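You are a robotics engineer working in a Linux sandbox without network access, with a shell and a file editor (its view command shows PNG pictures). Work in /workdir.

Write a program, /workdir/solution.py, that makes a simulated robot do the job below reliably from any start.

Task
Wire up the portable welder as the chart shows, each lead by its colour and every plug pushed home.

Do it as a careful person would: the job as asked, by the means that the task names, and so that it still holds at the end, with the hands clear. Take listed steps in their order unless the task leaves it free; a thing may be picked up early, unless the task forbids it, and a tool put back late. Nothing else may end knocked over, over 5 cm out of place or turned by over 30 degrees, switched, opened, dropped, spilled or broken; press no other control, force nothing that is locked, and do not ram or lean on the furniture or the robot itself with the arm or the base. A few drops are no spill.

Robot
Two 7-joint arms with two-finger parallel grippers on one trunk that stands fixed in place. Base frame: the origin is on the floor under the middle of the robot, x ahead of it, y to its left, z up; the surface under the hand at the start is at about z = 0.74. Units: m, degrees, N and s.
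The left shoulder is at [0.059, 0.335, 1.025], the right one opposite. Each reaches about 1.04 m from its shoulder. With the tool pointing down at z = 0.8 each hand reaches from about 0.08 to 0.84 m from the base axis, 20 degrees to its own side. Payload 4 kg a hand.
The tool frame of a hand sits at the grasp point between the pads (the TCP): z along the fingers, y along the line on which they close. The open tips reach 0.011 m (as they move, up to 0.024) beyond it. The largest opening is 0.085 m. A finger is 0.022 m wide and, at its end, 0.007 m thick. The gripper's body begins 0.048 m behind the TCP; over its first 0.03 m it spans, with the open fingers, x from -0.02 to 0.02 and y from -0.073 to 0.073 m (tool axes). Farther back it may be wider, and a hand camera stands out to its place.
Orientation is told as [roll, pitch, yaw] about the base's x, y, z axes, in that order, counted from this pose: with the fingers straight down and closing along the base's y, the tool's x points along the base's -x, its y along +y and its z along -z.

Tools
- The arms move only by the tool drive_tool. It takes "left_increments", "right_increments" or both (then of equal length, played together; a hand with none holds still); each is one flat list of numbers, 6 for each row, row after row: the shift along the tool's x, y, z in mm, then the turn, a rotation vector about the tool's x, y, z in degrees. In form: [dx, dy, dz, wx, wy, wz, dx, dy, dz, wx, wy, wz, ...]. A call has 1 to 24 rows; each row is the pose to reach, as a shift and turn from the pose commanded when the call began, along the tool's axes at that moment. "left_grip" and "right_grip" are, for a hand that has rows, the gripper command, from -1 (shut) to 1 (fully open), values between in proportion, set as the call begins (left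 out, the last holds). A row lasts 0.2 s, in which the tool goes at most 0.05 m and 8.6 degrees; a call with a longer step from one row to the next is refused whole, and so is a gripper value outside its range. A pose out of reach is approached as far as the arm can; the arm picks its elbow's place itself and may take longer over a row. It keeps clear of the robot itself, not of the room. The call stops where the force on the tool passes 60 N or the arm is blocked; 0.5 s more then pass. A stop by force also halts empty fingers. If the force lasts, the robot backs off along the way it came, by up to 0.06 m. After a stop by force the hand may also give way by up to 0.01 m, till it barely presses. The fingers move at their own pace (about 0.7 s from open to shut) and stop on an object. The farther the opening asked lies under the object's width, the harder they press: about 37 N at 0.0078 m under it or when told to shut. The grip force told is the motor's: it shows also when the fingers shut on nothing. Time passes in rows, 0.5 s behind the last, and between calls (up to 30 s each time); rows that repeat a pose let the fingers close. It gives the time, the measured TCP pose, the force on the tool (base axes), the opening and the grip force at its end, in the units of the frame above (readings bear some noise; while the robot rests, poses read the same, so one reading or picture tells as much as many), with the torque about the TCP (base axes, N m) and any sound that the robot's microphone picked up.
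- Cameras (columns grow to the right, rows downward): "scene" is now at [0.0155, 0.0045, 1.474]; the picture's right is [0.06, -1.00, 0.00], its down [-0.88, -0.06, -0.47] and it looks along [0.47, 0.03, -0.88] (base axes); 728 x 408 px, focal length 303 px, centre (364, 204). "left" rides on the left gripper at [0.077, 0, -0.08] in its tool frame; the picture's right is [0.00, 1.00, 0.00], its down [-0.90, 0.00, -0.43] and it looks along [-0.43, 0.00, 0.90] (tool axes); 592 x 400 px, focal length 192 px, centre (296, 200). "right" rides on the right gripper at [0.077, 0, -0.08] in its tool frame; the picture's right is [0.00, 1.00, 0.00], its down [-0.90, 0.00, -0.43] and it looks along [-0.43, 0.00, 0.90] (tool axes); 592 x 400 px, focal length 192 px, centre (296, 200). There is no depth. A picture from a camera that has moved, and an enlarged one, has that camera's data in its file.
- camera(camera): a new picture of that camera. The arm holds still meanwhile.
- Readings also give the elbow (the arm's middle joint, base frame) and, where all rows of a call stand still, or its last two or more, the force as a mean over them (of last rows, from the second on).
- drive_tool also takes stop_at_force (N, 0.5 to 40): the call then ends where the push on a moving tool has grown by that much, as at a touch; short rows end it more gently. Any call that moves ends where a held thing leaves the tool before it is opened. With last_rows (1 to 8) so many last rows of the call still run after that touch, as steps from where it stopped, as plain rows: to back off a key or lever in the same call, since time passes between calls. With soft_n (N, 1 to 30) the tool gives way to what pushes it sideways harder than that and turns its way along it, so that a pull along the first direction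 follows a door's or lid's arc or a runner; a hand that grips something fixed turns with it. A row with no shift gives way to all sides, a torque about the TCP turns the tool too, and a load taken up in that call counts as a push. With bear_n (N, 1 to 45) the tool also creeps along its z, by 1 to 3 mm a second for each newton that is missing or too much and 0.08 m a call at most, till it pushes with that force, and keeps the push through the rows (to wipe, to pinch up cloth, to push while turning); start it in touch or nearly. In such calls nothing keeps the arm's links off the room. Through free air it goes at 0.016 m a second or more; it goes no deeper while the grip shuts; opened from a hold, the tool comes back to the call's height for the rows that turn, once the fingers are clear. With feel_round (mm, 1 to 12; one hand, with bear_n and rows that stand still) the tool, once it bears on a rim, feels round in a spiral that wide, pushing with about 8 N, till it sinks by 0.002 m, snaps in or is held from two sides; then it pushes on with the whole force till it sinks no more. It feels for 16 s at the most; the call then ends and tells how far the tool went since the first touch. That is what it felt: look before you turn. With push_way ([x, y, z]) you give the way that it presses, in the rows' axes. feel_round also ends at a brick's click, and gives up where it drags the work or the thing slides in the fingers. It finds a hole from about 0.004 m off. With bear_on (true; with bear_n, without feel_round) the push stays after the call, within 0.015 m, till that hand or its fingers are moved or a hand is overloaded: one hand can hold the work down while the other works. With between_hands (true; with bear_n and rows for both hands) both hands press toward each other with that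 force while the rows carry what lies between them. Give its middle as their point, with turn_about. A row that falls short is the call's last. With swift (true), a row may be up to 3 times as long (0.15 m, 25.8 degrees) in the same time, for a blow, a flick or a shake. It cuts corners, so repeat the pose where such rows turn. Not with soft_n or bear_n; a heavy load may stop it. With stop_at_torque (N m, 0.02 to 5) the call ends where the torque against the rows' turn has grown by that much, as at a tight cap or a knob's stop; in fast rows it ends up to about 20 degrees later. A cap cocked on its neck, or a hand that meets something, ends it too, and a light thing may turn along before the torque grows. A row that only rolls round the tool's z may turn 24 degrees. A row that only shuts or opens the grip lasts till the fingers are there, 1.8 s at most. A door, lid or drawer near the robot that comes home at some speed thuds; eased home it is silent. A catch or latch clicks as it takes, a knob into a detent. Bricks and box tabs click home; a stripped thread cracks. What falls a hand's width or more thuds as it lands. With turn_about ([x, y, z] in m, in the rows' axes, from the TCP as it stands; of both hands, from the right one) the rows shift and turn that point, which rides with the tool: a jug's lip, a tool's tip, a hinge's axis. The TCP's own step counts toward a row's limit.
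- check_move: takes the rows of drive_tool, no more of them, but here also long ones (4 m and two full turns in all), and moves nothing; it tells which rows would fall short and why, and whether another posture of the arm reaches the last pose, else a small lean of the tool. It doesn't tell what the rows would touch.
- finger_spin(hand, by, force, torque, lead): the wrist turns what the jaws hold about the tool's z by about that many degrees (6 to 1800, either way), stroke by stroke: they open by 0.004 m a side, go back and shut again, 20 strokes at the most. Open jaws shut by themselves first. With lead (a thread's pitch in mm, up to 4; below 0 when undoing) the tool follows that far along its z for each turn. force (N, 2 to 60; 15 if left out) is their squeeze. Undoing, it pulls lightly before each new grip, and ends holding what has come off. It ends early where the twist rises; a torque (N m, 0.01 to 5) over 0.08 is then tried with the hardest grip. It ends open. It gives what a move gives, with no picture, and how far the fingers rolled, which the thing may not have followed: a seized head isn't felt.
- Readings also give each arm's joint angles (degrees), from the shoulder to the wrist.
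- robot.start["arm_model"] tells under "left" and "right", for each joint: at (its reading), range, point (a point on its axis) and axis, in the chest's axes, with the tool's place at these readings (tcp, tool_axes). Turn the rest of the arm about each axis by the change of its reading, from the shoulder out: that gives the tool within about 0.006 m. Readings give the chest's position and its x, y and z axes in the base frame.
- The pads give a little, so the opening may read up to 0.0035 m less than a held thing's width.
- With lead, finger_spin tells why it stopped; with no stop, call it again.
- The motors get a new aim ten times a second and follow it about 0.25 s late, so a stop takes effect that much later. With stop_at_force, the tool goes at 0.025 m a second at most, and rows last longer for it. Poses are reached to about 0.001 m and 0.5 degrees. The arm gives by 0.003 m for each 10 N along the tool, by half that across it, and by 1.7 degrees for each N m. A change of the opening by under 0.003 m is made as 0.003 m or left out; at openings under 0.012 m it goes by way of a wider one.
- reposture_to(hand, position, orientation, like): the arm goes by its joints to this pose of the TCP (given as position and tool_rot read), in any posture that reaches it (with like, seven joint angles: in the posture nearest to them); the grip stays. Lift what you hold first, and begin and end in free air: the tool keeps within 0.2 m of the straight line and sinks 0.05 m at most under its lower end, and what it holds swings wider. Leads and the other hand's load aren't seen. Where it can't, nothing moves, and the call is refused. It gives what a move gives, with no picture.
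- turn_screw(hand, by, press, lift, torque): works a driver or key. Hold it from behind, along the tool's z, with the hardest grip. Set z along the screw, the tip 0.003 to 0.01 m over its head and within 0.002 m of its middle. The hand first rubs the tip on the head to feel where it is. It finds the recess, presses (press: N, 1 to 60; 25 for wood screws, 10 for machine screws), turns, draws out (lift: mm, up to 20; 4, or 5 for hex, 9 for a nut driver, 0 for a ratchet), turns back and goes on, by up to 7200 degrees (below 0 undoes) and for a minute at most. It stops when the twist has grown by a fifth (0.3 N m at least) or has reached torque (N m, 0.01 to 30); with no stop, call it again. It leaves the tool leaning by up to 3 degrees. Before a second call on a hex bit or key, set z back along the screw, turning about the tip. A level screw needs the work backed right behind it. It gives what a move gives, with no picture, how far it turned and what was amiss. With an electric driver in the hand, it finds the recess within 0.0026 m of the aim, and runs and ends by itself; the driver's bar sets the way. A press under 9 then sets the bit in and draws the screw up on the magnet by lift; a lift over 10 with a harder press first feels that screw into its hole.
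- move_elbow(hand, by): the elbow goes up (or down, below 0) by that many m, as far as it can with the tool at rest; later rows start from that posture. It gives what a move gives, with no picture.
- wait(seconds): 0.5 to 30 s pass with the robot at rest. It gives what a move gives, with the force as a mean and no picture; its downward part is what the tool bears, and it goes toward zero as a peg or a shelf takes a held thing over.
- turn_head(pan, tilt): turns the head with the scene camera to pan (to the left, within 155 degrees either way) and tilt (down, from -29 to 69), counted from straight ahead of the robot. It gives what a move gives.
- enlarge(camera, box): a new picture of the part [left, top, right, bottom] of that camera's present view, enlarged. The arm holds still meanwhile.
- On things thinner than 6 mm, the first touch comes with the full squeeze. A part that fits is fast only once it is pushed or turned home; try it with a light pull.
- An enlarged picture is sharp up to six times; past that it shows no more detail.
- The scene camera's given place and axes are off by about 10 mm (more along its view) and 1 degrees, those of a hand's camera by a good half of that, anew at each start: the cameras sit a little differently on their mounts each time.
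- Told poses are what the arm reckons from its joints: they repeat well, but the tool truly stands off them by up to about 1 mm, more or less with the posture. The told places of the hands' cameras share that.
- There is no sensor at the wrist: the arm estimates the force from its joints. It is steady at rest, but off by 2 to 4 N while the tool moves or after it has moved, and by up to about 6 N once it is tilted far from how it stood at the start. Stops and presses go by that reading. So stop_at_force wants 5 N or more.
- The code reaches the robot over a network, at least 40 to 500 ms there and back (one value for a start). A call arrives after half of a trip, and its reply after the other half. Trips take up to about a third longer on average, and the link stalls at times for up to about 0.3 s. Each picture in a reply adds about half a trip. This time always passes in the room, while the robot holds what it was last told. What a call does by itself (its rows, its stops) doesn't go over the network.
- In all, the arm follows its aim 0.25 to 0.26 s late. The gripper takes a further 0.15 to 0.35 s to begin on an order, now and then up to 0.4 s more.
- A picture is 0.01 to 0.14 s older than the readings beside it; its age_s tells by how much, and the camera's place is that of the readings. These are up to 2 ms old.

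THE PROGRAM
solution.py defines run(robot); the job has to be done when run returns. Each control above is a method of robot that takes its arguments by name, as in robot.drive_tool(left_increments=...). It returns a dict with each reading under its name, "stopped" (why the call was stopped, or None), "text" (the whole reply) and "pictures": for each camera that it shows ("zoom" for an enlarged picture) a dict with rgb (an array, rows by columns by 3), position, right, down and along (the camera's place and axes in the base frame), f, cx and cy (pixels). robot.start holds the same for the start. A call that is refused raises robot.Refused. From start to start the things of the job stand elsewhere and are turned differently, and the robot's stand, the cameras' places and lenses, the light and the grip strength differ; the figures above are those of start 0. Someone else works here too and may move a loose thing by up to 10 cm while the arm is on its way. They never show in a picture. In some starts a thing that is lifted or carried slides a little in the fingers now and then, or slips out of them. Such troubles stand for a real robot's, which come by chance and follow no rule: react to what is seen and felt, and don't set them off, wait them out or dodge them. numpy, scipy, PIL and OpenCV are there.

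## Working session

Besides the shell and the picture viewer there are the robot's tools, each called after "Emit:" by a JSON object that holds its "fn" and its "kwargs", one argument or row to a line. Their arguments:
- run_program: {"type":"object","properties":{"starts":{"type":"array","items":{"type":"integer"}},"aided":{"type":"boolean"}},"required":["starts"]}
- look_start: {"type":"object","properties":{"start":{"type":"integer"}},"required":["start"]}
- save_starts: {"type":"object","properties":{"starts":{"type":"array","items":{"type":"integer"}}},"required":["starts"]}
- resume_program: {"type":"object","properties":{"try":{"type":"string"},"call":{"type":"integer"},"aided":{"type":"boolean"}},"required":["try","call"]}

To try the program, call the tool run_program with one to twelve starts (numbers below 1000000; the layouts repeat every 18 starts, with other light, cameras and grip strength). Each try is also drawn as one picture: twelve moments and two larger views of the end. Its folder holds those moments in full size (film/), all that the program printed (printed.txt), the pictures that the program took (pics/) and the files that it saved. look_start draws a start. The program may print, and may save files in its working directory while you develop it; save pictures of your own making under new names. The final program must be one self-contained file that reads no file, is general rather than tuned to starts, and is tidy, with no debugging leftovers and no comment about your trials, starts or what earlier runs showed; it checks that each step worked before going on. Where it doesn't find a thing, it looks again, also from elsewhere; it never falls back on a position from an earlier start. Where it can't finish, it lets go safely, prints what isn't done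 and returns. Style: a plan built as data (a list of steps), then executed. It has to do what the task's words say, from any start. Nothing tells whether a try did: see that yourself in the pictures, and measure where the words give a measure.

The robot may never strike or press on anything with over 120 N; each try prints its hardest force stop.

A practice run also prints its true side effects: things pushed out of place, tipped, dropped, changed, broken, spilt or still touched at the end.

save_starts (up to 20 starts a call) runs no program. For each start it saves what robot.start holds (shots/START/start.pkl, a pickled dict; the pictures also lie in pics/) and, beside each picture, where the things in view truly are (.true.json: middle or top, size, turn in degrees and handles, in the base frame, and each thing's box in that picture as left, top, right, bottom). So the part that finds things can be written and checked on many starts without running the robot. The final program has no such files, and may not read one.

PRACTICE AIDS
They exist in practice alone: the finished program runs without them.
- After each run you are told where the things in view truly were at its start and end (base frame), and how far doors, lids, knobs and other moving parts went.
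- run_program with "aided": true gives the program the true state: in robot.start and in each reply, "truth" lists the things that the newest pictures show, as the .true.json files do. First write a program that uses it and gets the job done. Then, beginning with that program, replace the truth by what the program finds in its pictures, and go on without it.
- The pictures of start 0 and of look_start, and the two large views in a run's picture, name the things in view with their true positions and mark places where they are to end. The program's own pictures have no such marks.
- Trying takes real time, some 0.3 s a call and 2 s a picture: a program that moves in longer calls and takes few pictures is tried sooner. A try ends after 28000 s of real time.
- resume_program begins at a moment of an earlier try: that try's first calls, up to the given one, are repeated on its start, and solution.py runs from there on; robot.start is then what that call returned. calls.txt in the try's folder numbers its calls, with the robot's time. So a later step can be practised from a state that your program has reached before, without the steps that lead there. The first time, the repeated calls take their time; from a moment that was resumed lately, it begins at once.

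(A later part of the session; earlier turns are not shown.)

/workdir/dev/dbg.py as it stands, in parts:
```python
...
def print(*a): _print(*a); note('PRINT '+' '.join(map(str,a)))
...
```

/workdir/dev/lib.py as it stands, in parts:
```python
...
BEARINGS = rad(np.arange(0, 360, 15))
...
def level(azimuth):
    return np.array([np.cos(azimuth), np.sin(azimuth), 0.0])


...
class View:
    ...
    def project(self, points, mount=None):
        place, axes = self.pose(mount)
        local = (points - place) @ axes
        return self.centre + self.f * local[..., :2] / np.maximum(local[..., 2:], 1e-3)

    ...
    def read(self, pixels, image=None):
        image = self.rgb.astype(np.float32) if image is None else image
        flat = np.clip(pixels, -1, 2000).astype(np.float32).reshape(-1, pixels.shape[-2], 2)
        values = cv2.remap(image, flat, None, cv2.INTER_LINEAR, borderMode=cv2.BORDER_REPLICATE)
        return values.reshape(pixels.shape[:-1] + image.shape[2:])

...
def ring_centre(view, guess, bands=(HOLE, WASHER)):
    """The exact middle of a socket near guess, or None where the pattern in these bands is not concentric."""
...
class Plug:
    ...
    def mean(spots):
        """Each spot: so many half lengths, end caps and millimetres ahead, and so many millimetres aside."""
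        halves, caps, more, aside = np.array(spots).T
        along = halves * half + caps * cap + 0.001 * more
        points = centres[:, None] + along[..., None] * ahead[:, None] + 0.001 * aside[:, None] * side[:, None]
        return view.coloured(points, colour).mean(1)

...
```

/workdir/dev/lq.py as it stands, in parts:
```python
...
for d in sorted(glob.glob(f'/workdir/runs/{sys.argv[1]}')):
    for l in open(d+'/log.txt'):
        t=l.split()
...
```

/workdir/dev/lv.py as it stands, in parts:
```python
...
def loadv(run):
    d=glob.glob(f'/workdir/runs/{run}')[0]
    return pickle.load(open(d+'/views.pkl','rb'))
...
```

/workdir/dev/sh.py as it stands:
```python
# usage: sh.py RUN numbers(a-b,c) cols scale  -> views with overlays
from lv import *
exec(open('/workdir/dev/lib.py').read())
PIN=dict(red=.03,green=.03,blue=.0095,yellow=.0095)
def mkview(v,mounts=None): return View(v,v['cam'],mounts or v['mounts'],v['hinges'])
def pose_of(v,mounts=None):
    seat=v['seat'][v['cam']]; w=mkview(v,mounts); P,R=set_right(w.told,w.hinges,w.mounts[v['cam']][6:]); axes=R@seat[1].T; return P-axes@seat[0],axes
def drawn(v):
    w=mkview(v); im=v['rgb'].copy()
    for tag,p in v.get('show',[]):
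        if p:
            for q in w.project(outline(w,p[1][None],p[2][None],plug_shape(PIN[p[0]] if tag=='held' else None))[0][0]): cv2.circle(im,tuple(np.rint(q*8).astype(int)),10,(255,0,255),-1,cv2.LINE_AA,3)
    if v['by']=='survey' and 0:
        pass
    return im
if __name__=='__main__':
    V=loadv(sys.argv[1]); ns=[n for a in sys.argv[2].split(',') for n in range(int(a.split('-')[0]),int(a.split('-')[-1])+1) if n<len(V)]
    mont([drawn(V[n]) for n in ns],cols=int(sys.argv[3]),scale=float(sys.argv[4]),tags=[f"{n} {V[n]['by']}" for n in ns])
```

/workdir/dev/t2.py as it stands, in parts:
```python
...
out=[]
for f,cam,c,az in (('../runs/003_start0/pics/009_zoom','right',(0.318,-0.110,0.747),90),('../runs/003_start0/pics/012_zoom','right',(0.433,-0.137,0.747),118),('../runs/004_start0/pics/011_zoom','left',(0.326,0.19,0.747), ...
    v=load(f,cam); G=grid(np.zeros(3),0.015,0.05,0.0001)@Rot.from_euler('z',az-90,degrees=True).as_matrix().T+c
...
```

```bash
cd /workdir/dev; cat > t48.py <<'E'
from off import *
import glob
rows=[]
for d in sorted(glob.glob('/workdir/runs/04[12]*')):
    name=d[14:]; V=loadv(name)
    if name in('042_start32','042_start26','042_start31'): lim={'042_start32':700,'042_start26':700,'042_start31':600}[name]
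    else: lim=1e9
    for i,v in enumerate(V):
        if v['by']=='survey' and v['cam']=='scene' and v['t']<lim:
            view=mkview(v); b=v['bench']
            for s,place in b['sockets'].items():
                filled=s in b['filled'] or (name=='042_start32' and s==('welder',3) and v['t']>500)
                ring=ring_centre(view,place)
                c=place if ring is None else ring
                circ=np.array([level(a) for a in BEARINGS])
                hole=view.read(view.project(c+0.001*circ)).max(-1).mean(); wash=view.read(view.project(c+0.0075*circ)).min(-1)
                rows.append((filled,ring is not None,hole/np.median(wash),np.percentile(wash,20)/np.percentile(wash,80),name,i,s))
F=[r for r in rows if r[0]]; E=[r for r in rows if not r[0]]
print(len(F),len(E),'ring in filled',sum(r[1] for r in F),'ring in empty',sum(r[1] for r in E))
for r in F:
    if r[1]: print(r)
for k in (2,3): print(np.percentile([r[k] for r in E if r[1]],[0,1,5,50,95,99,100]).round(2),np.percentile([r[k] for r in F],[0,1,5,50,95,99,100]).round(2))
E
python3 t48.py; grep -c " cord " ../runs/04[12]*/log.txt | tr '\n' ' ' | sed 's/..\/runs\///g; s/\/log.txt//g'; grep -c "stands proud" ../runs/04[12]*/log.txt | tr '\n' ' ' | sed 's/..\/runs\///g; s/\/log.txt//g'
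```

```text
734 706 ring in filled 474 ring in empty 700
(True, True, np.float32(1.8091772), np.float32(0.4452453), '041_start20', 23, ('welder', 1))
(True, True, np.float32(1.7403026), np.float32(0.46604258), '041_start20', 32, ('welder', 1))
(True, True, np.float32(1.1889292), np.float32(0.25658208), '041_start20', 32, ('battery', 0))
(True, True, np.float32(1.7575496), np.float32(0.43092906), '041_start20', 41, ('welder', 1))
(True, True, np.float32(0.8268043), np.float32(0.53293496), '041_start20', 41, ('welder', 2))
(True, True, np.float32(1.154789), np.float32(0.24771416), '041_start20', 41, ('battery', 0))
(True, True, np.float32(1.800269), np.float32(0.4222376), '041_start20', 50, ('welder', 1))
(True, True, np.float32(0.82275146), np.float32(0.5305502), '041_start20', 50, ('welder', 2))
(True, True, np.float32(1.2052629), np.float32(0.25989476), '041_start20', 50, ('battery', 0))
(True, True, np.float32(0.93075794), np.float32(0.5678766), '041_start20', 50, ('earth', 0))
(True, True, np.float32(1.7300465), np.float32(0.42965665), '041_start20', 54, ('welder', 1))
(True, True, np.float32(0.8576507), np.float32(0.54901564), '041_start20', 54, ('welder', 2))
(True, True, np.float32(1.1917138), np.float32(0.23979083), '041_start20', 54, ('battery', 0))
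(True, True, np.float32(0.91527796), np.float32(0.5714629), '041_start20', 54, ('earth', 0))
(True, True, np.float32(1.7464675), np.float32(0.42270005), '041_start20', 58, ('welder', 1))
(True, True, np.float32(0.84077805), np.float32(0.5331809), '041_start20', 58, ('welder', 2))
(True, True, np.float32(1.1711402), np.float32(0.2518686), '041_start20', 58, ('battery', 0))
(True, True, np.float32(0.940219), np.float32(0.5653882), '041_start20', 58, ('earth', 0))
(True, True, np.float32(0.88605213), np.float32(0.59084195), '041_start20', 67, ('welder', 0))
(True, True, np.float32(1.7699559), np.float32(0.44520518), '041_start20', 67, ('welder', 1))
(True, True, np.float32(0.8484266), np.float32(0.52361864), '041_start20', 67, ('welder', 2))
(True, True, np.float32(1.2197051), np.float32(0.23745883), '041_start20', 67, ('battery', 0))
(True, True, np.float32(0.9372676), np.float32(0.5805091), '041_start20', 67, ('earth', 0))
(True, True, np.float32(0.8736529), np.float32(0.48694918), '041_start20', 76, ('welder', 0))
(True, True, np.float32(1.1623734), np.float32(0.25308445), '041_start20', 76, ('battery', 0))
(True, True, np.float32(0.9964315), np.float32(0.5406649), '041_start20', 76, ('lens', 0))
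(True, True, np.float32(0.91801274), np.float32(0.58317435), '041_start20', 76, ('earth', 0))
(True, True, np.float32(0.8701332), np.float32(0.4728228), '041_start20', 85, ('welder', 0))
(True, True, np.float32(1.6472127), np.float32(0.38562703), '041_start20', 85, ('welder', 1))
(True, True, np.float32(1.2923958), np.float32(0.4259683), '041_start20', 85, ('welder', 3))
(True, True, np.float32(1.1644005), np.float32(0.26217926), '041_start20', 85, ('battery', 0))
(True, True, np.float32(0.9694463), np.float32(0.538448), '041_start20', 85, ('lens', 0))
(True, True, np.float32(0.93709433), np.float32(0.56876594), '041_start20', 85, ('earth', 0))
(True, True, np.float32(0.8889591), np.float32(0.48958847), '041_start20', 94, ('welder', 0))
(True, True, np.float32(1.7678397), np.float32(0.4298298), '041_start20', 94, ('welder', 1))
(True, True, np.float32(1.3034306), np.float32(0.4256957), '041_start20', 94, ('welder', 3))
(True, True, np.float32(1.2081292), np.float32(0.2709261), '041_start20', 94, ('battery', 0))
(True, True, np.float32(1.0278186), np.float32(0.5407709), '041_start20', 94, ('lens', 0))
(True, True, np.float32(1.2659571), np.float32(0.48504683), '041_start20', 94, ('stylus', 0))
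(True, True, np.float32(0.919475), np.float32(0.56223637), '041_start20', 94, ('earth', 0))
(True, True, np.float32(0.90904844), np.float32(0.48087546), '041_start20', 104, ('welder', 0))
(True, True, np.float32(1.2924808), np.float32(0.4517245), '041_start20', 104, ('welder', 3))
(True, True, np.float32(1.1817153), np.float32(0.25230917), '041_start20', 104, ('battery', 0))
(True, True, np.float32(0.9902839), np.float32(0.54489297), '041_start20', 104, ('lens', 0))
(True, True, np.float32(1.1867782), np.float32(0.4808501), '041_start20', 104, ('stylus', 0))
(True, True, np.float32(0.9151568), np.float32(0.5754967), '041_start20', 104, ('earth', 0))
(True, True, np.float32(0.834115), np.float32(0.5352429), '041_start22', 23, ('welder', 2))
(True, True, np.float32(0.886946), np.float32(0.5416518), '041_start22', 32, ('earth', 0))
(True, True, np.float32(0.8930993), np.float32(0.5399328), '041_start22', 41, ('earth', 0))
(True, True, np.float32(0.819146), np.float32(0.48504105), '041_start22', 50, ('welder', 2))
(True, True, np.float32(1.1912837), np.float32(0.48675385), '041_start22', 50, ('welder', 3))
(True, True, np.float32(0.83453614), np.float32(0.5319557), '041_start22', 50, ('earth', 0))
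(True, True, np.float32(1.4866776), np.float32(0.4257597), '041_start22', 59, ('welder', 1))
(True, True, np.float32(0.8877358), np.float32(0.5306334), '041_start22', 59, ('earth', 0))
(True, True, np.float32(1.5244889), np.float32(0.39802563), '041_start22', 68, ('welder', 1))
(True, True, np.float32(1.195603), np.float32(0.44961897), '041_start22', 68, ('welder', 3))
(True, True, np.float32(1.2250731), np.float32(0.52386546), '041_start22', 68, ('stylus', 0))
(True, True, np.float32(0.8639228), np.float32(0.5468811), '041_start22', 68, ('earth', 0))
(True, True, np.float32(0.9648041), np.float32(0.5370833), '041_start22', 77, ('welder', 0))
(True, True, np.float32(1.4930534), np.float32(0.4076779), '041_start22', 77, ('welder', 1))
(True, True, np.float32(1.1877464), np.float32(0.43560266), '041_start22', 77, ('welder', 3))
(True, True, np.float32(1.2091354), np.float32(0.5245004), '041_start22', 77, ('stylus', 0))
(True, True, np.float32(0.87681365), np.float32(0.5477434), '041_start22', 77, ('earth', 0))
(True, True, np.float32(0.97613996), np.float32(0.53133136), '041_start22', 86, ('welder', 0))
(True, True, np.float32(1.5619793), np.float32(0.39985597), '041_start22', 86, ('welder', 1))
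(True, True, np.float32(1.1965753), np.float32(0.4310373), '041_start22', 86, ('welder', 3))
(True, True, np.float32(0.9923318), np.float32(0.4627244), '041_start22', 86, ('lens', 0))
(True, True, np.float32(1.2599443), np.float32(0.51584685), '041_start22', 86, ('stylus', 0))
(True, True, np.float32(0.88778627), np.float32(0.5388385), '041_start22', 86, ('earth', 0))
(True, True, np.float32(0.9519874), np.float32(0.5255058), '041_start22', 96, ('welder', 0))
(True, True, np.float32(1.5415038), np.float32(0.43120888), '041_start22', 96, ('welder', 1))
(True, True, np.float32(1.2259002), np.float32(0.4481341), '041_start22', 96, ('welder', 3))
(True, True, np.float32(0.9999687), np.float32(0.44142276), '041_start22', 96, ('lens', 0))
(True, True, np.float32(1.2688946), np.float32(0.5342768), '041_start22', 96, ('stylus', 0))
(True, True, np.float32(0.8936833), np.float32(0.5323543), '041_start22', 96, ('earth', 0))
(True, True, np.float32(0.8490536), np.float32(0.52370876), '041_start25', 23, ('welder', 2))
(True, True, np.float32(0.8540856), np.float32(0.55063707), '041_start25', 32, ('welder', 2))
(True, True, np.float32(1.0553249), np.float32(0.63897127), '041_start25', 32, ('earth', 0))
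(True, True, np.float32(0.8717281), np.float32(0.5530313), '041_start25', 36, ('welder', 2))
(True, True, np.float32(1.047297), np.float32(0.661092), '041_start25', 36, ('earth', 0))
(True, True, np.float32(1.0066133), np.float32(0.6034583), '041_start25', 45, ('welder', 0))
(True, True, np.float32(0.8740401), np.float32(0.51368976), '041_start25', 45, ('welder', 2))
(True, True, np.float32(1.0989146), np.float32(0.6225946), '041_start25', 45, ('earth', 0))
(True, True, np.float32(1.027168), np.float32(0.5752491), '041_start25', 54, ('welder', 0))
(True, True, np.float32(0.83345217), np.float32(0.5208534), '041_start25', 54, ('welder', 2))
(True, True, np.float32(1.0306822), np.float32(0.4852251), '041_start25', 54, ('lens', 0))
(True, True, np.float32(1.0694803), np.float32(0.62845457), '041_start25', 54, ('earth', 0))
(True, True, np.float32(1.0559682), np.float32(0.5737885), '041_start25', 63, ('welder', 0))
(True, True, np.float32(0.844295), np.float32(0.5295026), '041_start25', 63, ('welder', 2))
(True, True, np.float32(1.2628912), np.float32(0.47559994), '041_start25', 63, ('welder', 3))
(True, True, np.float32(1.0644777), np.float32(0.483321), '041_start25', 63, ('lens', 0))
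(True, True, np.float32(1.0946347), np.float32(0.6506212), '041_start25', 63, ('earth', 0))
(True, True, np.float32(1.0615033), np.float32(0.56136817), '041_start25', 72, ('welder', 0))
(True, True, np.float32(0.8400098), np.float32(0.5369704), '041_start25', 72, ('welder', 2))
(True, True, np.float32(1.0264132), np.float32(0.46910328), '041_start25', 72, ('lens', 0))
(True, True, np.float32(1.1806539), np.float32(0.52692753), '041_start25', 72, ('stylus', 0))
(True, True, np.float32(1.0722625), np.float32(0.5993924), '041_start25', 72, ('earth', 0))
(True, True, np.float32(1.0626339), np.float32(0.54914594), '041_start25', 81, ('welder', 0))
(True, True, np.float32(0.8181009), np.float32(0.5257329), '041_start25', 81, ('welder', 2))
(True, True, np.float32(1.1898882), np.float32(0.47251996), '041_start25', 81, ('lens', 0))
(True, True, np.float32(1.15724), np.float32(0.51394063), '041_start25', 81, ('stylus', 0))
(True, True, np.float32(1.0619727), np.float32(0.6311195), '041_start25', 81, ('earth', 0))
(True, True, np.float32(1.0165778), np.float32(0.54086035), '041_start25', 90, ('welder', 0))
(True, True, np.float32(0.8437239), np.float32(0.55478066), '041_start25', 90, ('welder', 2))
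(True, True, np.float32(1.3948982), np.float32(0.31136572), '041_start25', 90, ('battery', 0))
(True, True, np.float32(1.1438652), np.float32(0.4790393), '041_start25', 90, ('lens', 0))
(True, True, np.float32(1.2177624), np.float32(0.5364205), '041_start25', 90, ('stylus', 0))
(True, True, np.float32(1.1338704), np.float32(0.65869224), '041_start25', 90, ('earth', 0))
(True, True, np.float32(1.57339), np.float32(0.4450018), '041_start27', 23, ('welder', 1))
(True, True, np.float32(1.5178467), np.float32(0.44509074), '041_start27', 32, ('welder', 1))
(True, True, np.float32(1.0995661), np.float32(0.2691131), '041_start27', 32, ('battery', 0))
(True, True, np.float32(1.5445288), np.float32(0.4450897), '041_start27', 41, ('welder', 1))
(True, True, np.float32(1.1482471), np.float32(0.46215075), '041_start27', 41, ('welder', 3))
(True, True, np.float32(1.1419296), np.float32(0.32948753), '041_start27', 41, ('battery', 0))
(True, True, np.float32(1.1787372), np.float32(0.44925538), '041_start27', 50, ('welder', 3))
(True, True, np.float32(1.0892626), np.float32(0.29807493), '041_start27', 50, ('battery', 0))
(True, True, np.float32(1.0607963), np.float32(0.4983343), '041_start27', 50, ('stylus', 0))
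(True, True, np.float32(0.96897477), np.float32(0.46747273), '041_start27', 59, ('welder', 0))
(True, True, np.float32(1.1591359), np.float32(0.27554446), '041_start27', 59, ('battery', 0))
(True, True, np.float32(1.1761568), np.float32(0.46599963), '041_start27', 59, ('stylus', 0))
(True, True, np.float32(1.1888719), np.float32(0.46119094), '041_start27', 68, ('welder', 3))
(True, True, np.float32(1.119902), np.float32(0.29354045), '041_start27', 68, ('battery', 0))
(True, True, np.float32(1.0557034), np.float32(0.46292505), '041_start27', 68, ('lens', 0))
(True, True, np.float32(1.1011009), np.float32(0.5059516), '041_start27', 68, ('stylus', 0))
(True, True, np.float32(0.774262), np.float32(0.50673056), '041_start27', 92, ('welder', 2))
(True, True, np.float32(1.1616333), np.float32(0.44671154), '041_start27', 92, ('welder', 3))
(True, True, np.float32(1.1021352), np.float32(0.30594167), '041_start27', 92, ('battery', 0))
(True, True, np.float32(1.012112), np.float32(0.47074884), '041_start27', 92, ('lens', 0))
(True, True, np.float32(0.82188797), np.float32(0.50149155), '041_start27', 101, ('welder', 2))
(True, True, np.float32(1.2132365), np.float32(0.42301956), '041_start27', 101, ('welder', 3))
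(True, True, np.float32(1.1919833), np.float32(0.29250106), '041_start27', 101, ('battery', 0))
(True, True, np.float32(1.0207905), np.float32(0.43639252), '041_start27', 101, ('lens', 0))
(True, True, np.float32(1.081428), np.float32(0.515479), '041_start27', 101, ('stylus', 0))
(True, True, np.float32(0.84874177), np.float32(0.48328918), '041_start27', 101, ('earth', 0))
(True, True, np.float32(0.70834404), np.float32(0.49632096), '041_start29', 23, ('welder', 2))
(True, True, np.float32(0.7743981), np.float32(0.4962038), '041_start29', 32, ('welder', 2))
(True, True, np.float32(0.95415497), np.float32(0.57168543), '041_start29', 32, ('earth', 0))
(True, True, np.float32(1.5454388), np.float32(0.4607409), '041_start29', 41, ('welder', 1))
(True, True, np.float32(0.6862145), np.float32(0.44326928), '041_start29', 41, ('welder', 2))
(True, True, np.float32(0.93936414), np.float32(0.5607956), '041_start29', 41, ('earth', 0))
(True, True, np.float32(1.5482644), np.float32(0.4446349), '041_start29', 50, ('welder', 1))
(True, True, np.float32(0.6817664), np.float32(0.49494871), '041_start29', 50, ('welder', 2))
(True, True, np.float32(1.0158042), np.float32(0.24737522), '041_start29', 50, ('battery', 0))
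(True, True, np.float32(0.90846974), np.float32(0.54266524), '041_start29', 50, ('earth', 0))
(True, True, np.float32(1.4926699), np.float32(0.417633), '041_start29', 59, ('welder', 1))
(True, True, np.float32(0.7568051), np.float32(0.48318896), '041_start29', 59, ('welder', 2))
(True, True, np.float32(1.0504972), np.float32(0.23213108), '041_start29', 59, ('battery', 0))
(True, True, np.float32(0.91531026), np.float32(0.5091944), '041_start29', 59, ('earth', 0))
(True, True, np.float32(0.75052077), np.float32(0.46270415), '041_start29', 68, ('welder', 2))
(True, True, np.float32(1.1504865), np.float32(0.44808593), '041_start29', 68, ('welder', 3))
(True, True, np.float32(1.0336884), np.float32(0.2728069), '041_start29', 68, ('battery', 0))
(True, True, np.float32(1.3126293), np.float32(0.53295046), '041_start29', 68, ('stylus', 0))
(True, True, np.float32(0.885334), np.float32(0.5300628), '041_start29', 68, ('earth', 0))
(True, True, np.float32(0.7469917), np.float32(0.45102802), '041_start29', 72, ('welder', 2))
(True, True, np.float32(1.1854166), np.float32(0.42572087), '041_start29', 72, ('welder', 3))
(True, True, np.float32(1.078536), np.float32(0.27249226), '041_start29', 72, ('battery', 0))
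(True, True, np.float32(1.3151602), np.float32(0.51410544), '041_start29', 72, ('stylus', 0))
(True, True, np.float32(0.89234376), np.float32(0.5137001), '041_start29', 72, ('earth', 0))
(True, True, np.float32(1.0426762), np.float32(0.2522089), '041_start29', 81, ('battery', 0))
(True, True, np.float32(0.92349756), np.float32(0.5442158), '041_start29', 81, ('earth', 0))
(True, True, np.float32(1.1411765), np.float32(0.44871905), '041_start29', 90, ('welder', 3))
< truncated lines 163-323 >
...613953), np.float32(0.582338), '042_start28', 80, ('earth', 0))
(True, True, np.float32(1.6231871), np.float32(0.3801758), '042_start28', 92, ('welder', 1))
(True, True, np.float32(1.0711807), np.float32(0.43729323), '042_start28', 92, ('stylus', 0))
(True, True, np.float32(0.89638895), np.float32(0.588155), '042_start28', 92, ('earth', 0))
(True, True, np.float32(1.7466027), np.float32(0.4589044), '042_start30', 23, ('welder', 1))
(True, True, np.float32(1.7665126), np.float32(0.45333806), '042_start30', 32, ('welder', 1))
(True, True, np.float32(1.225826), np.float32(0.2508155), '042_start30', 32, ('battery', 0))
(True, True, np.float32(1.7558632), np.float32(0.46650574), '042_start30', 41, ('welder', 1))
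(True, True, np.float32(0.8114328), np.float32(0.50430214), '042_start30', 41, ('welder', 2))
(True, True, np.float32(1.1964595), np.float32(0.24332176), '042_start30', 41, ('battery', 0))
(True, True, np.float32(1.7422249), np.float32(0.4707811), '042_start30', 50, ('welder', 1))
(True, True, np.float32(0.8083105), np.float32(0.5196598), '042_start30', 50, ('welder', 2))
(True, True, np.float32(1.2164688), np.float32(0.25237656), '042_start30', 50, ('battery', 0))
(True, True, np.float32(0.88945204), np.float32(0.5290049), '042_start30', 50, ('earth', 0))
(True, True, np.float32(0.9844954), np.float32(0.5102354), '042_start30', 59, ('welder', 0))
(True, True, np.float32(1.8018798), np.float32(0.46715623), '042_start30', 59, ('welder', 1))
(True, True, np.float32(0.84888375), np.float32(0.5276806), '042_start30', 59, ('welder', 2))
(True, True, np.float32(1.2215236), np.float32(0.2453242), '042_start30', 59, ('battery', 0))
(True, True, np.float32(0.8924392), np.float32(0.5286878), '042_start30', 59, ('earth', 0))
(True, True, np.float32(1.7470745), np.float32(0.46064216), '042_start30', 68, ('welder', 1))
(True, True, np.float32(1.1797435), np.float32(0.24047115), '042_start30', 68, ('battery', 0))
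(True, True, np.float32(1.0437604), np.float32(0.52318686), '042_start30', 68, ('lens', 0))
(True, True, np.float32(0.89811164), np.float32(0.53814864), '042_start30', 68, ('earth', 0))
(True, True, np.float32(1.7479457), np.float32(0.46085733), '042_start30', 72, ('welder', 1))
(True, True, np.float32(1.1810116), np.float32(0.23009597), '042_start30', 72, ('battery', 0))
(True, True, np.float32(1.0527986), np.float32(0.5252837), '042_start30', 72, ('lens', 0))
(True, True, np.float32(0.8932515), np.float32(0.52358186), '042_start30', 72, ('earth', 0))
(True, True, np.float32(1.2386506), np.float32(0.44417766), '042_start30', 81, ('welder', 3))
(True, True, np.float32(1.2167574), np.float32(0.24869558), '042_start30', 81, ('battery', 0))
(True, True, np.float32(1.0492126), np.float32(0.5418354), '042_start30', 81, ('lens', 0))
(True, True, np.float32(0.90969974), np.float32(0.5318116), '042_start30', 81, ('earth', 0))
(True, True, np.float32(1.6869912), np.float32(0.41120276), '042_start30', 90, ('welder', 1))
(True, True, np.float32(1.2385153), np.float32(0.44259593), '042_start30', 90, ('welder', 3))
(True, True, np.float32(1.192133), np.float32(0.24351585), '042_start30', 90, ('battery', 0))
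(True, True, np.float32(1.0619919), np.float32(0.5497992), '042_start30', 90, ('lens', 0))
(True, True, np.float32(1.2094526), np.float32(0.51038563), '042_start30', 90, ('stylus', 0))
(True, True, np.float32(0.8907961), np.float32(0.5325226), '042_start30', 90, ('earth', 0))
(True, True, np.float32(0.8084051), np.float32(0.5228414), '042_start30', 100, ('welder', 2))
(True, True, np.float32(1.2430788), np.float32(0.43900236), '042_start30', 100, ('welder', 3))
(True, True, np.float32(1.2507875), np.float32(0.25086924), '042_start30', 100, ('battery', 0))
(True, True, np.float32(1.0607613), np.float32(0.54429406), '042_start30', 100, ('lens', 0))
(True, True, np.float32(1.2078667), np.float32(0.4889118), '042_start30', 100, ('stylus', 0))
(True, True, np.float32(0.88836503), np.float32(0.53156847), '042_start30', 100, ('earth', 0))
(True, True, np.float32(0.84878784), np.float32(0.53676564), '042_start31', 23, ('welder', 2))
(True, True, np.float32(0.8613152), np.float32(0.5591549), '042_start31', 32, ('welder', 2))
(True, True, np.float32(0.92666113), np.float32(0.5347689), '042_start31', 32, ('earth', 0))
(True, True, np.float32(1.7752935), np.float32(0.52591616), '042_start31', 41, ('welder', 1))
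(True, True, np.float32(0.847734), np.float32(0.53984106), '042_start31', 41, ('welder', 2))
(True, True, np.float32(0.9026449), np.float32(0.54887825), '042_start31', 41, ('earth', 0))
(True, True, np.float32(1.7324603), np.float32(0.51783574), '042_start31', 50, ('welder', 1))
(True, True, np.float32(0.8353491), np.float32(0.51921207), '042_start31', 50, ('welder', 2))
(True, True, np.float32(1.2281116), np.float32(0.30792835), '042_start31', 50, ('battery', 0))
(True, True, np.float32(0.89805716), np.float32(0.5541525), '042_start31', 50, ('earth', 0))
(True, True, np.float32(1.7181622), np.float32(0.5391875), '042_start31', 59, ('welder', 1))
(True, True, np.float32(0.84174395), np.float32(0.5381395), '042_start31', 59, ('welder', 2))
(True, True, np.float32(1.2074353), np.float32(0.4409417), '042_start31', 59, ('welder', 3))
(True, True, np.float32(1.200783), np.float32(0.33413842), '042_start31', 59, ('battery', 0))
(True, True, np.float32(0.9453014), np.float32(0.54070956), '042_start31', 59, ('earth', 0))
(True, True, np.float32(1.7386342), np.float32(0.52076364), '042_start31', 68, ('welder', 1))
(True, True, np.float32(0.8219136), np.float32(0.4489966), '042_start31', 68, ('welder', 2))
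(True, True, np.float32(1.2549373), np.float32(0.433322), '042_start31', 68, ('welder', 3))
(True, True, np.float32(1.2695086), np.float32(0.342592), '042_start31', 68, ('battery', 0))
(True, True, np.float32(1.3102928), np.float32(0.52544564), '042_start31', 68, ('stylus', 0))
(True, True, np.float32(0.93264306), np.float32(0.54912204), '042_start31', 68, ('earth', 0))
(True, True, np.float32(0.96631265), np.float32(0.5861743), '042_start31', 77, ('welder', 0))
(True, True, np.float32(1.7394314), np.float32(0.53121567), '042_start31', 77, ('welder', 1))
(True, True, np.float32(0.9121651), np.float32(0.5055854), '042_start31', 77, ('welder', 2))
(True, True, np.float32(1.2721009), np.float32(0.4407257), '042_start31', 77, ('welder', 3))
(True, True, np.float32(1.2283406), np.float32(0.3271166), '042_start31', 77, ('battery', 0))
(True, True, np.float32(1.4099939), np.float32(0.5319089), '042_start31', 77, ('stylus', 0))
(True, True, np.float32(0.9243422), np.float32(0.54376936), '042_start31', 77, ('earth', 0))
(True, True, np.float32(1.5238185), np.float32(0.3774589), '042_start32', 23, ('welder', 1))
(True, True, np.float32(1.5111121), np.float32(0.35016626), '042_start32', 27, ('welder', 1))
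(True, True, np.float32(1.539072), np.float32(0.36937946), '042_start32', 31, ('welder', 1))
(True, True, np.float32(1.5128982), np.float32(0.38114625), '042_start32', 40, ('welder', 1))
(True, True, np.float32(1.1214339), np.float32(0.28081024), '042_start32', 40, ('battery', 0))
(True, True, np.float32(1.483742), np.float32(0.38109687), '042_start32', 49, ('welder', 1))
(True, True, np.float32(1.5176191), np.float32(0.36415708), '042_start32', 58, ('welder', 1))
(True, True, np.float32(1.5188674), np.float32(0.3572857), '042_start32', 67, ('welder', 1))
(True, True, np.float32(1.1434495), np.float32(0.24498564), '042_start32', 67, ('battery', 0))
(True, True, np.float32(1.5202835), np.float32(0.3591407), '042_start32', 76, ('welder', 1))
(True, True, np.float32(1.097737), np.float32(0.25568846), '042_start32', 76, ('battery', 0))
(True, True, np.float32(1.4793501), np.float32(0.35521358), '042_start32', 80, ('welder', 1))
(True, True, np.float32(1.5719591), np.float32(0.40957588), '042_start32', 89, ('welder', 1))
(True, True, np.float32(1.1119599), np.float32(0.4761562), '042_start32', 89, ('welder', 3))
(True, True, np.float32(1.5274969), np.float32(0.3974956), '042_start32', 98, ('welder', 1))
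(True, True, np.float32(1.1339906), np.float32(0.27190113), '042_start32', 98, ('battery', 0))
(True, True, np.float32(1.7511349), np.float32(0.4929625), '042_start33', 23, ('welder', 1))
(True, True, np.float32(1.7365943), np.float32(0.512724), '042_start33', 32, ('welder', 1))
(True, True, np.float32(1.748059), np.float32(0.5044872), '042_start33', 41, ('welder', 1))
(True, True, np.float32(0.8127869), np.float32(0.51971954), '042_start33', 41, ('welder', 2))
(True, True, np.float32(1.3401788), np.float32(0.36482945), '042_start33', 41, ('battery', 0))
(True, True, np.float32(1.7646196), np.float32(0.49530327), '042_start33', 50, ('welder', 1))
(True, True, np.float32(0.83387536), np.float32(0.54651856), '042_start33', 50, ('welder', 2))
(True, True, np.float32(1.4536687), np.float32(0.38597736), '042_start33', 50, ('battery', 0))
(True, True, np.float32(0.935469), np.float32(0.6289953), '042_start33', 50, ('earth', 0))
(True, True, np.float32(0.9784521), np.float32(0.58341575), '042_start33', 59, ('welder', 0))
(True, True, np.float32(1.6699622), np.float32(0.50436604), '042_start33', 59, ('welder', 1))
(True, True, np.float32(0.86640686), np.float32(0.5424679), '042_start33', 59, ('welder', 2))
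(True, True, np.float32(1.4063901), np.float32(0.35774192), '042_start33', 59, ('battery', 0))
(True, True, np.float32(0.9350804), np.float32(0.5948167), '042_start33', 59, ('earth', 0))
(True, True, np.float32(0.96856195), np.float32(0.5536094), '042_start33', 68, ('welder', 0))
(True, True, np.float32(1.7151811), np.float32(0.4867051), '042_start33', 68, ('welder', 1))
(True, True, np.float32(1.3955948), np.float32(0.3708338), '042_start33', 68, ('battery', 0))
(True, True, np.float32(0.9973131), np.float32(0.49312282), '042_start33', 68, ('lens', 0))
(True, True, np.float32(0.9301507), np.float32(0.5901364), '042_start33', 68, ('earth', 0))
(True, True, np.float32(0.96617794), np.float32(0.5580439), '042_start33', 72, ('welder', 0))
(True, True, np.float32(1.6914171), np.float32(0.492841), '042_start33', 72, ('welder', 1))
(True, True, np.float32(1.3743938), np.float32(0.3808408), '042_start33', 72, ('battery', 0))
(True, True, np.float32(0.9332143), np.float32(0.5980752), '042_start33', 72, ('earth', 0))
(True, True, np.float32(0.98479104), np.float32(0.56093353), '042_start33', 81, ('welder', 0))
(True, True, np.float32(1.6984223), np.float32(0.50513965), '042_start33', 81, ('welder', 1))
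(True, True, np.float32(1.3870748), np.float32(0.49351236), '042_start33', 81, ('welder', 3))
(True, True, np.float32(1.3900797), np.float32(0.34733602), '042_start33', 81, ('battery', 0))
(True, True, np.float32(0.9924401), np.float32(0.49047688), '042_start33', 81, ('lens', 0))
(True, True, np.float32(0.9453838), np.float32(0.6164305), '042_start33', 81, ('earth', 0))
(True, True, np.float32(0.99503446), np.float32(0.5441695), '042_start33', 90, ('welder', 0))
(True, True, np.float32(1.6904454), np.float32(0.49851054), '042_start33', 90, ('welder', 1))
(True, True, np.float32(1.391406), np.float32(0.47041273), '042_start33', 90, ('welder', 3))
(True, True, np.float32(1.3711392), np.float32(0.38593903), '042_start33', 90, ('battery', 0))
(True, True, np.float32(1.0017625), np.float32(0.5099662), '042_start33', 90, ('lens', 0))
(True, True, np.float32(1.3073328), np.float32(0.48056883), '042_start33', 90, ('stylus', 0))
(True, True, np.float32(0.96766406), np.float32(0.59686106), '042_start33', 90, ('earth', 0))
(True, True, np.float32(0.8656168), np.float32(0.5525945), '042_start34', 23, ('welder', 2))
(True, True, np.float32(0.87868196), np.float32(0.5455981), '042_start34', 32, ('welder', 2))
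(True, True, np.float32(0.9765106), np.float32(0.5784319), '042_start34', 32, ('earth', 0))
(True, True, np.float32(1.5516105), np.float32(0.49045837), '042_start34', 41, ('welder', 1))
(True, True, np.float32(0.8739544), np.float32(0.5590928), '042_start34', 41, ('welder', 2))
(True, True, np.float32(0.95575976), np.float32(0.57457334), '042_start34', 41, ('earth', 0))
(True, True, np.float32(1.5316133), np.float32(0.51354206), '042_start34', 50, ('welder', 1))
(True, True, np.float32(0.8686219), np.float32(0.5595845), '042_start34', 50, ('welder', 2))
(True, True, np.float32(1.1681647), np.float32(0.347535), '042_start34', 50, ('battery', 0))
(True, True, np.float32(0.9577032), np.float32(0.56458527), '042_start34', 50, ('earth', 0))
(True, True, np.float32(1.0747793), np.float32(0.5644214), '042_start34', 59, ('welder', 0))
(True, True, np.float32(1.535462), np.float32(0.49042973), '042_start34', 59, ('welder', 1))
(True, True, np.float32(0.8893504), np.float32(0.5436079), '042_start34', 59, ('welder', 2))
(True, True, np.float32(1.1591383), np.float32(0.3439024), '042_start34', 59, ('battery', 0))
(True, True, np.float32(0.9584684), np.float32(0.57781506), '042_start34', 59, ('earth', 0))
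(True, True, np.float32(1.5511413), np.float32(0.47886512), '042_start34', 68, ('welder', 1))
(True, True, np.float32(1.1466967), np.float32(0.3440484), '042_start34', 68, ('battery', 0))
(True, True, np.float32(1.1301945), np.float32(0.50551313), '042_start34', 68, ('lens', 0))
(True, True, np.float32(0.9645983), np.float32(0.5821857), '042_start34', 68, ('earth', 0))
(True, True, np.float32(1.533864), np.float32(0.48503283), '042_start34', 77, ('welder', 1))
(True, True, np.float32(1.2827773), np.float32(0.5268036), '042_start34', 77, ('welder', 3))
(True, True, np.float32(1.1447446), np.float32(0.3526526), '042_start34', 77, ('battery', 0))
(True, True, np.float32(1.1344032), np.float32(0.49319255), '042_start34', 77, ('lens', 0))
(True, True, np.float32(0.9696277), np.float32(0.57940686), '042_start34', 77, ('earth', 0))
(True, True, np.float32(1.6417433), np.float32(0.5331923), '042_start34', 86, ('welder', 1))
(True, True, np.float32(1.3015473), np.float32(0.5222473), '042_start34', 86, ('welder', 3))
(True, True, np.float32(1.1430074), np.float32(0.34994993), '042_start34', 86, ('battery', 0))
(True, True, np.float32(1.1381247), np.float32(0.4954851), '042_start34', 86, ('lens', 0))
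(True, True, np.float32(1.183962), np.float32(0.5517247), '042_start34', 86, ('stylus', 0))
(True, True, np.float32(0.9599602), np.float32(0.5738903), '042_start34', 86, ('earth', 0))
[0.15 0.17 0.19 0.28 0.52 0.56 2.51] [0.67 0.69 0.8  1.11 1.85 2.66 5.01]
[0.53 0.71 0.78 0.89 0.96 0.97 0.98] [0.14 0.23 0.26 0.47 0.58 0.64 0.83]
041_start20:1 041_start22:1 041_start25:0 041_start27:0 041_start29:0 041_start35:0 042_start18:0 042_start19:0 042_start21:0 042_start23:0 042_start24:0 042_start26:3 042_start28:0 042_start30:1 042_start31:0 042_start32:0 042_start33:0 042_start34:0 041_start20:0 041_start22:0 041_start25:0 041_start27:0 041_start29:0 041_start35:0 042_start18:0 042_start19:0 042_start21:0 042_start23:0 042_start24:0 042_start26:0 042_start28:0 042_start30:0 042_start31:0 042_start32:0 042_start33:0 042_start34:0 
```

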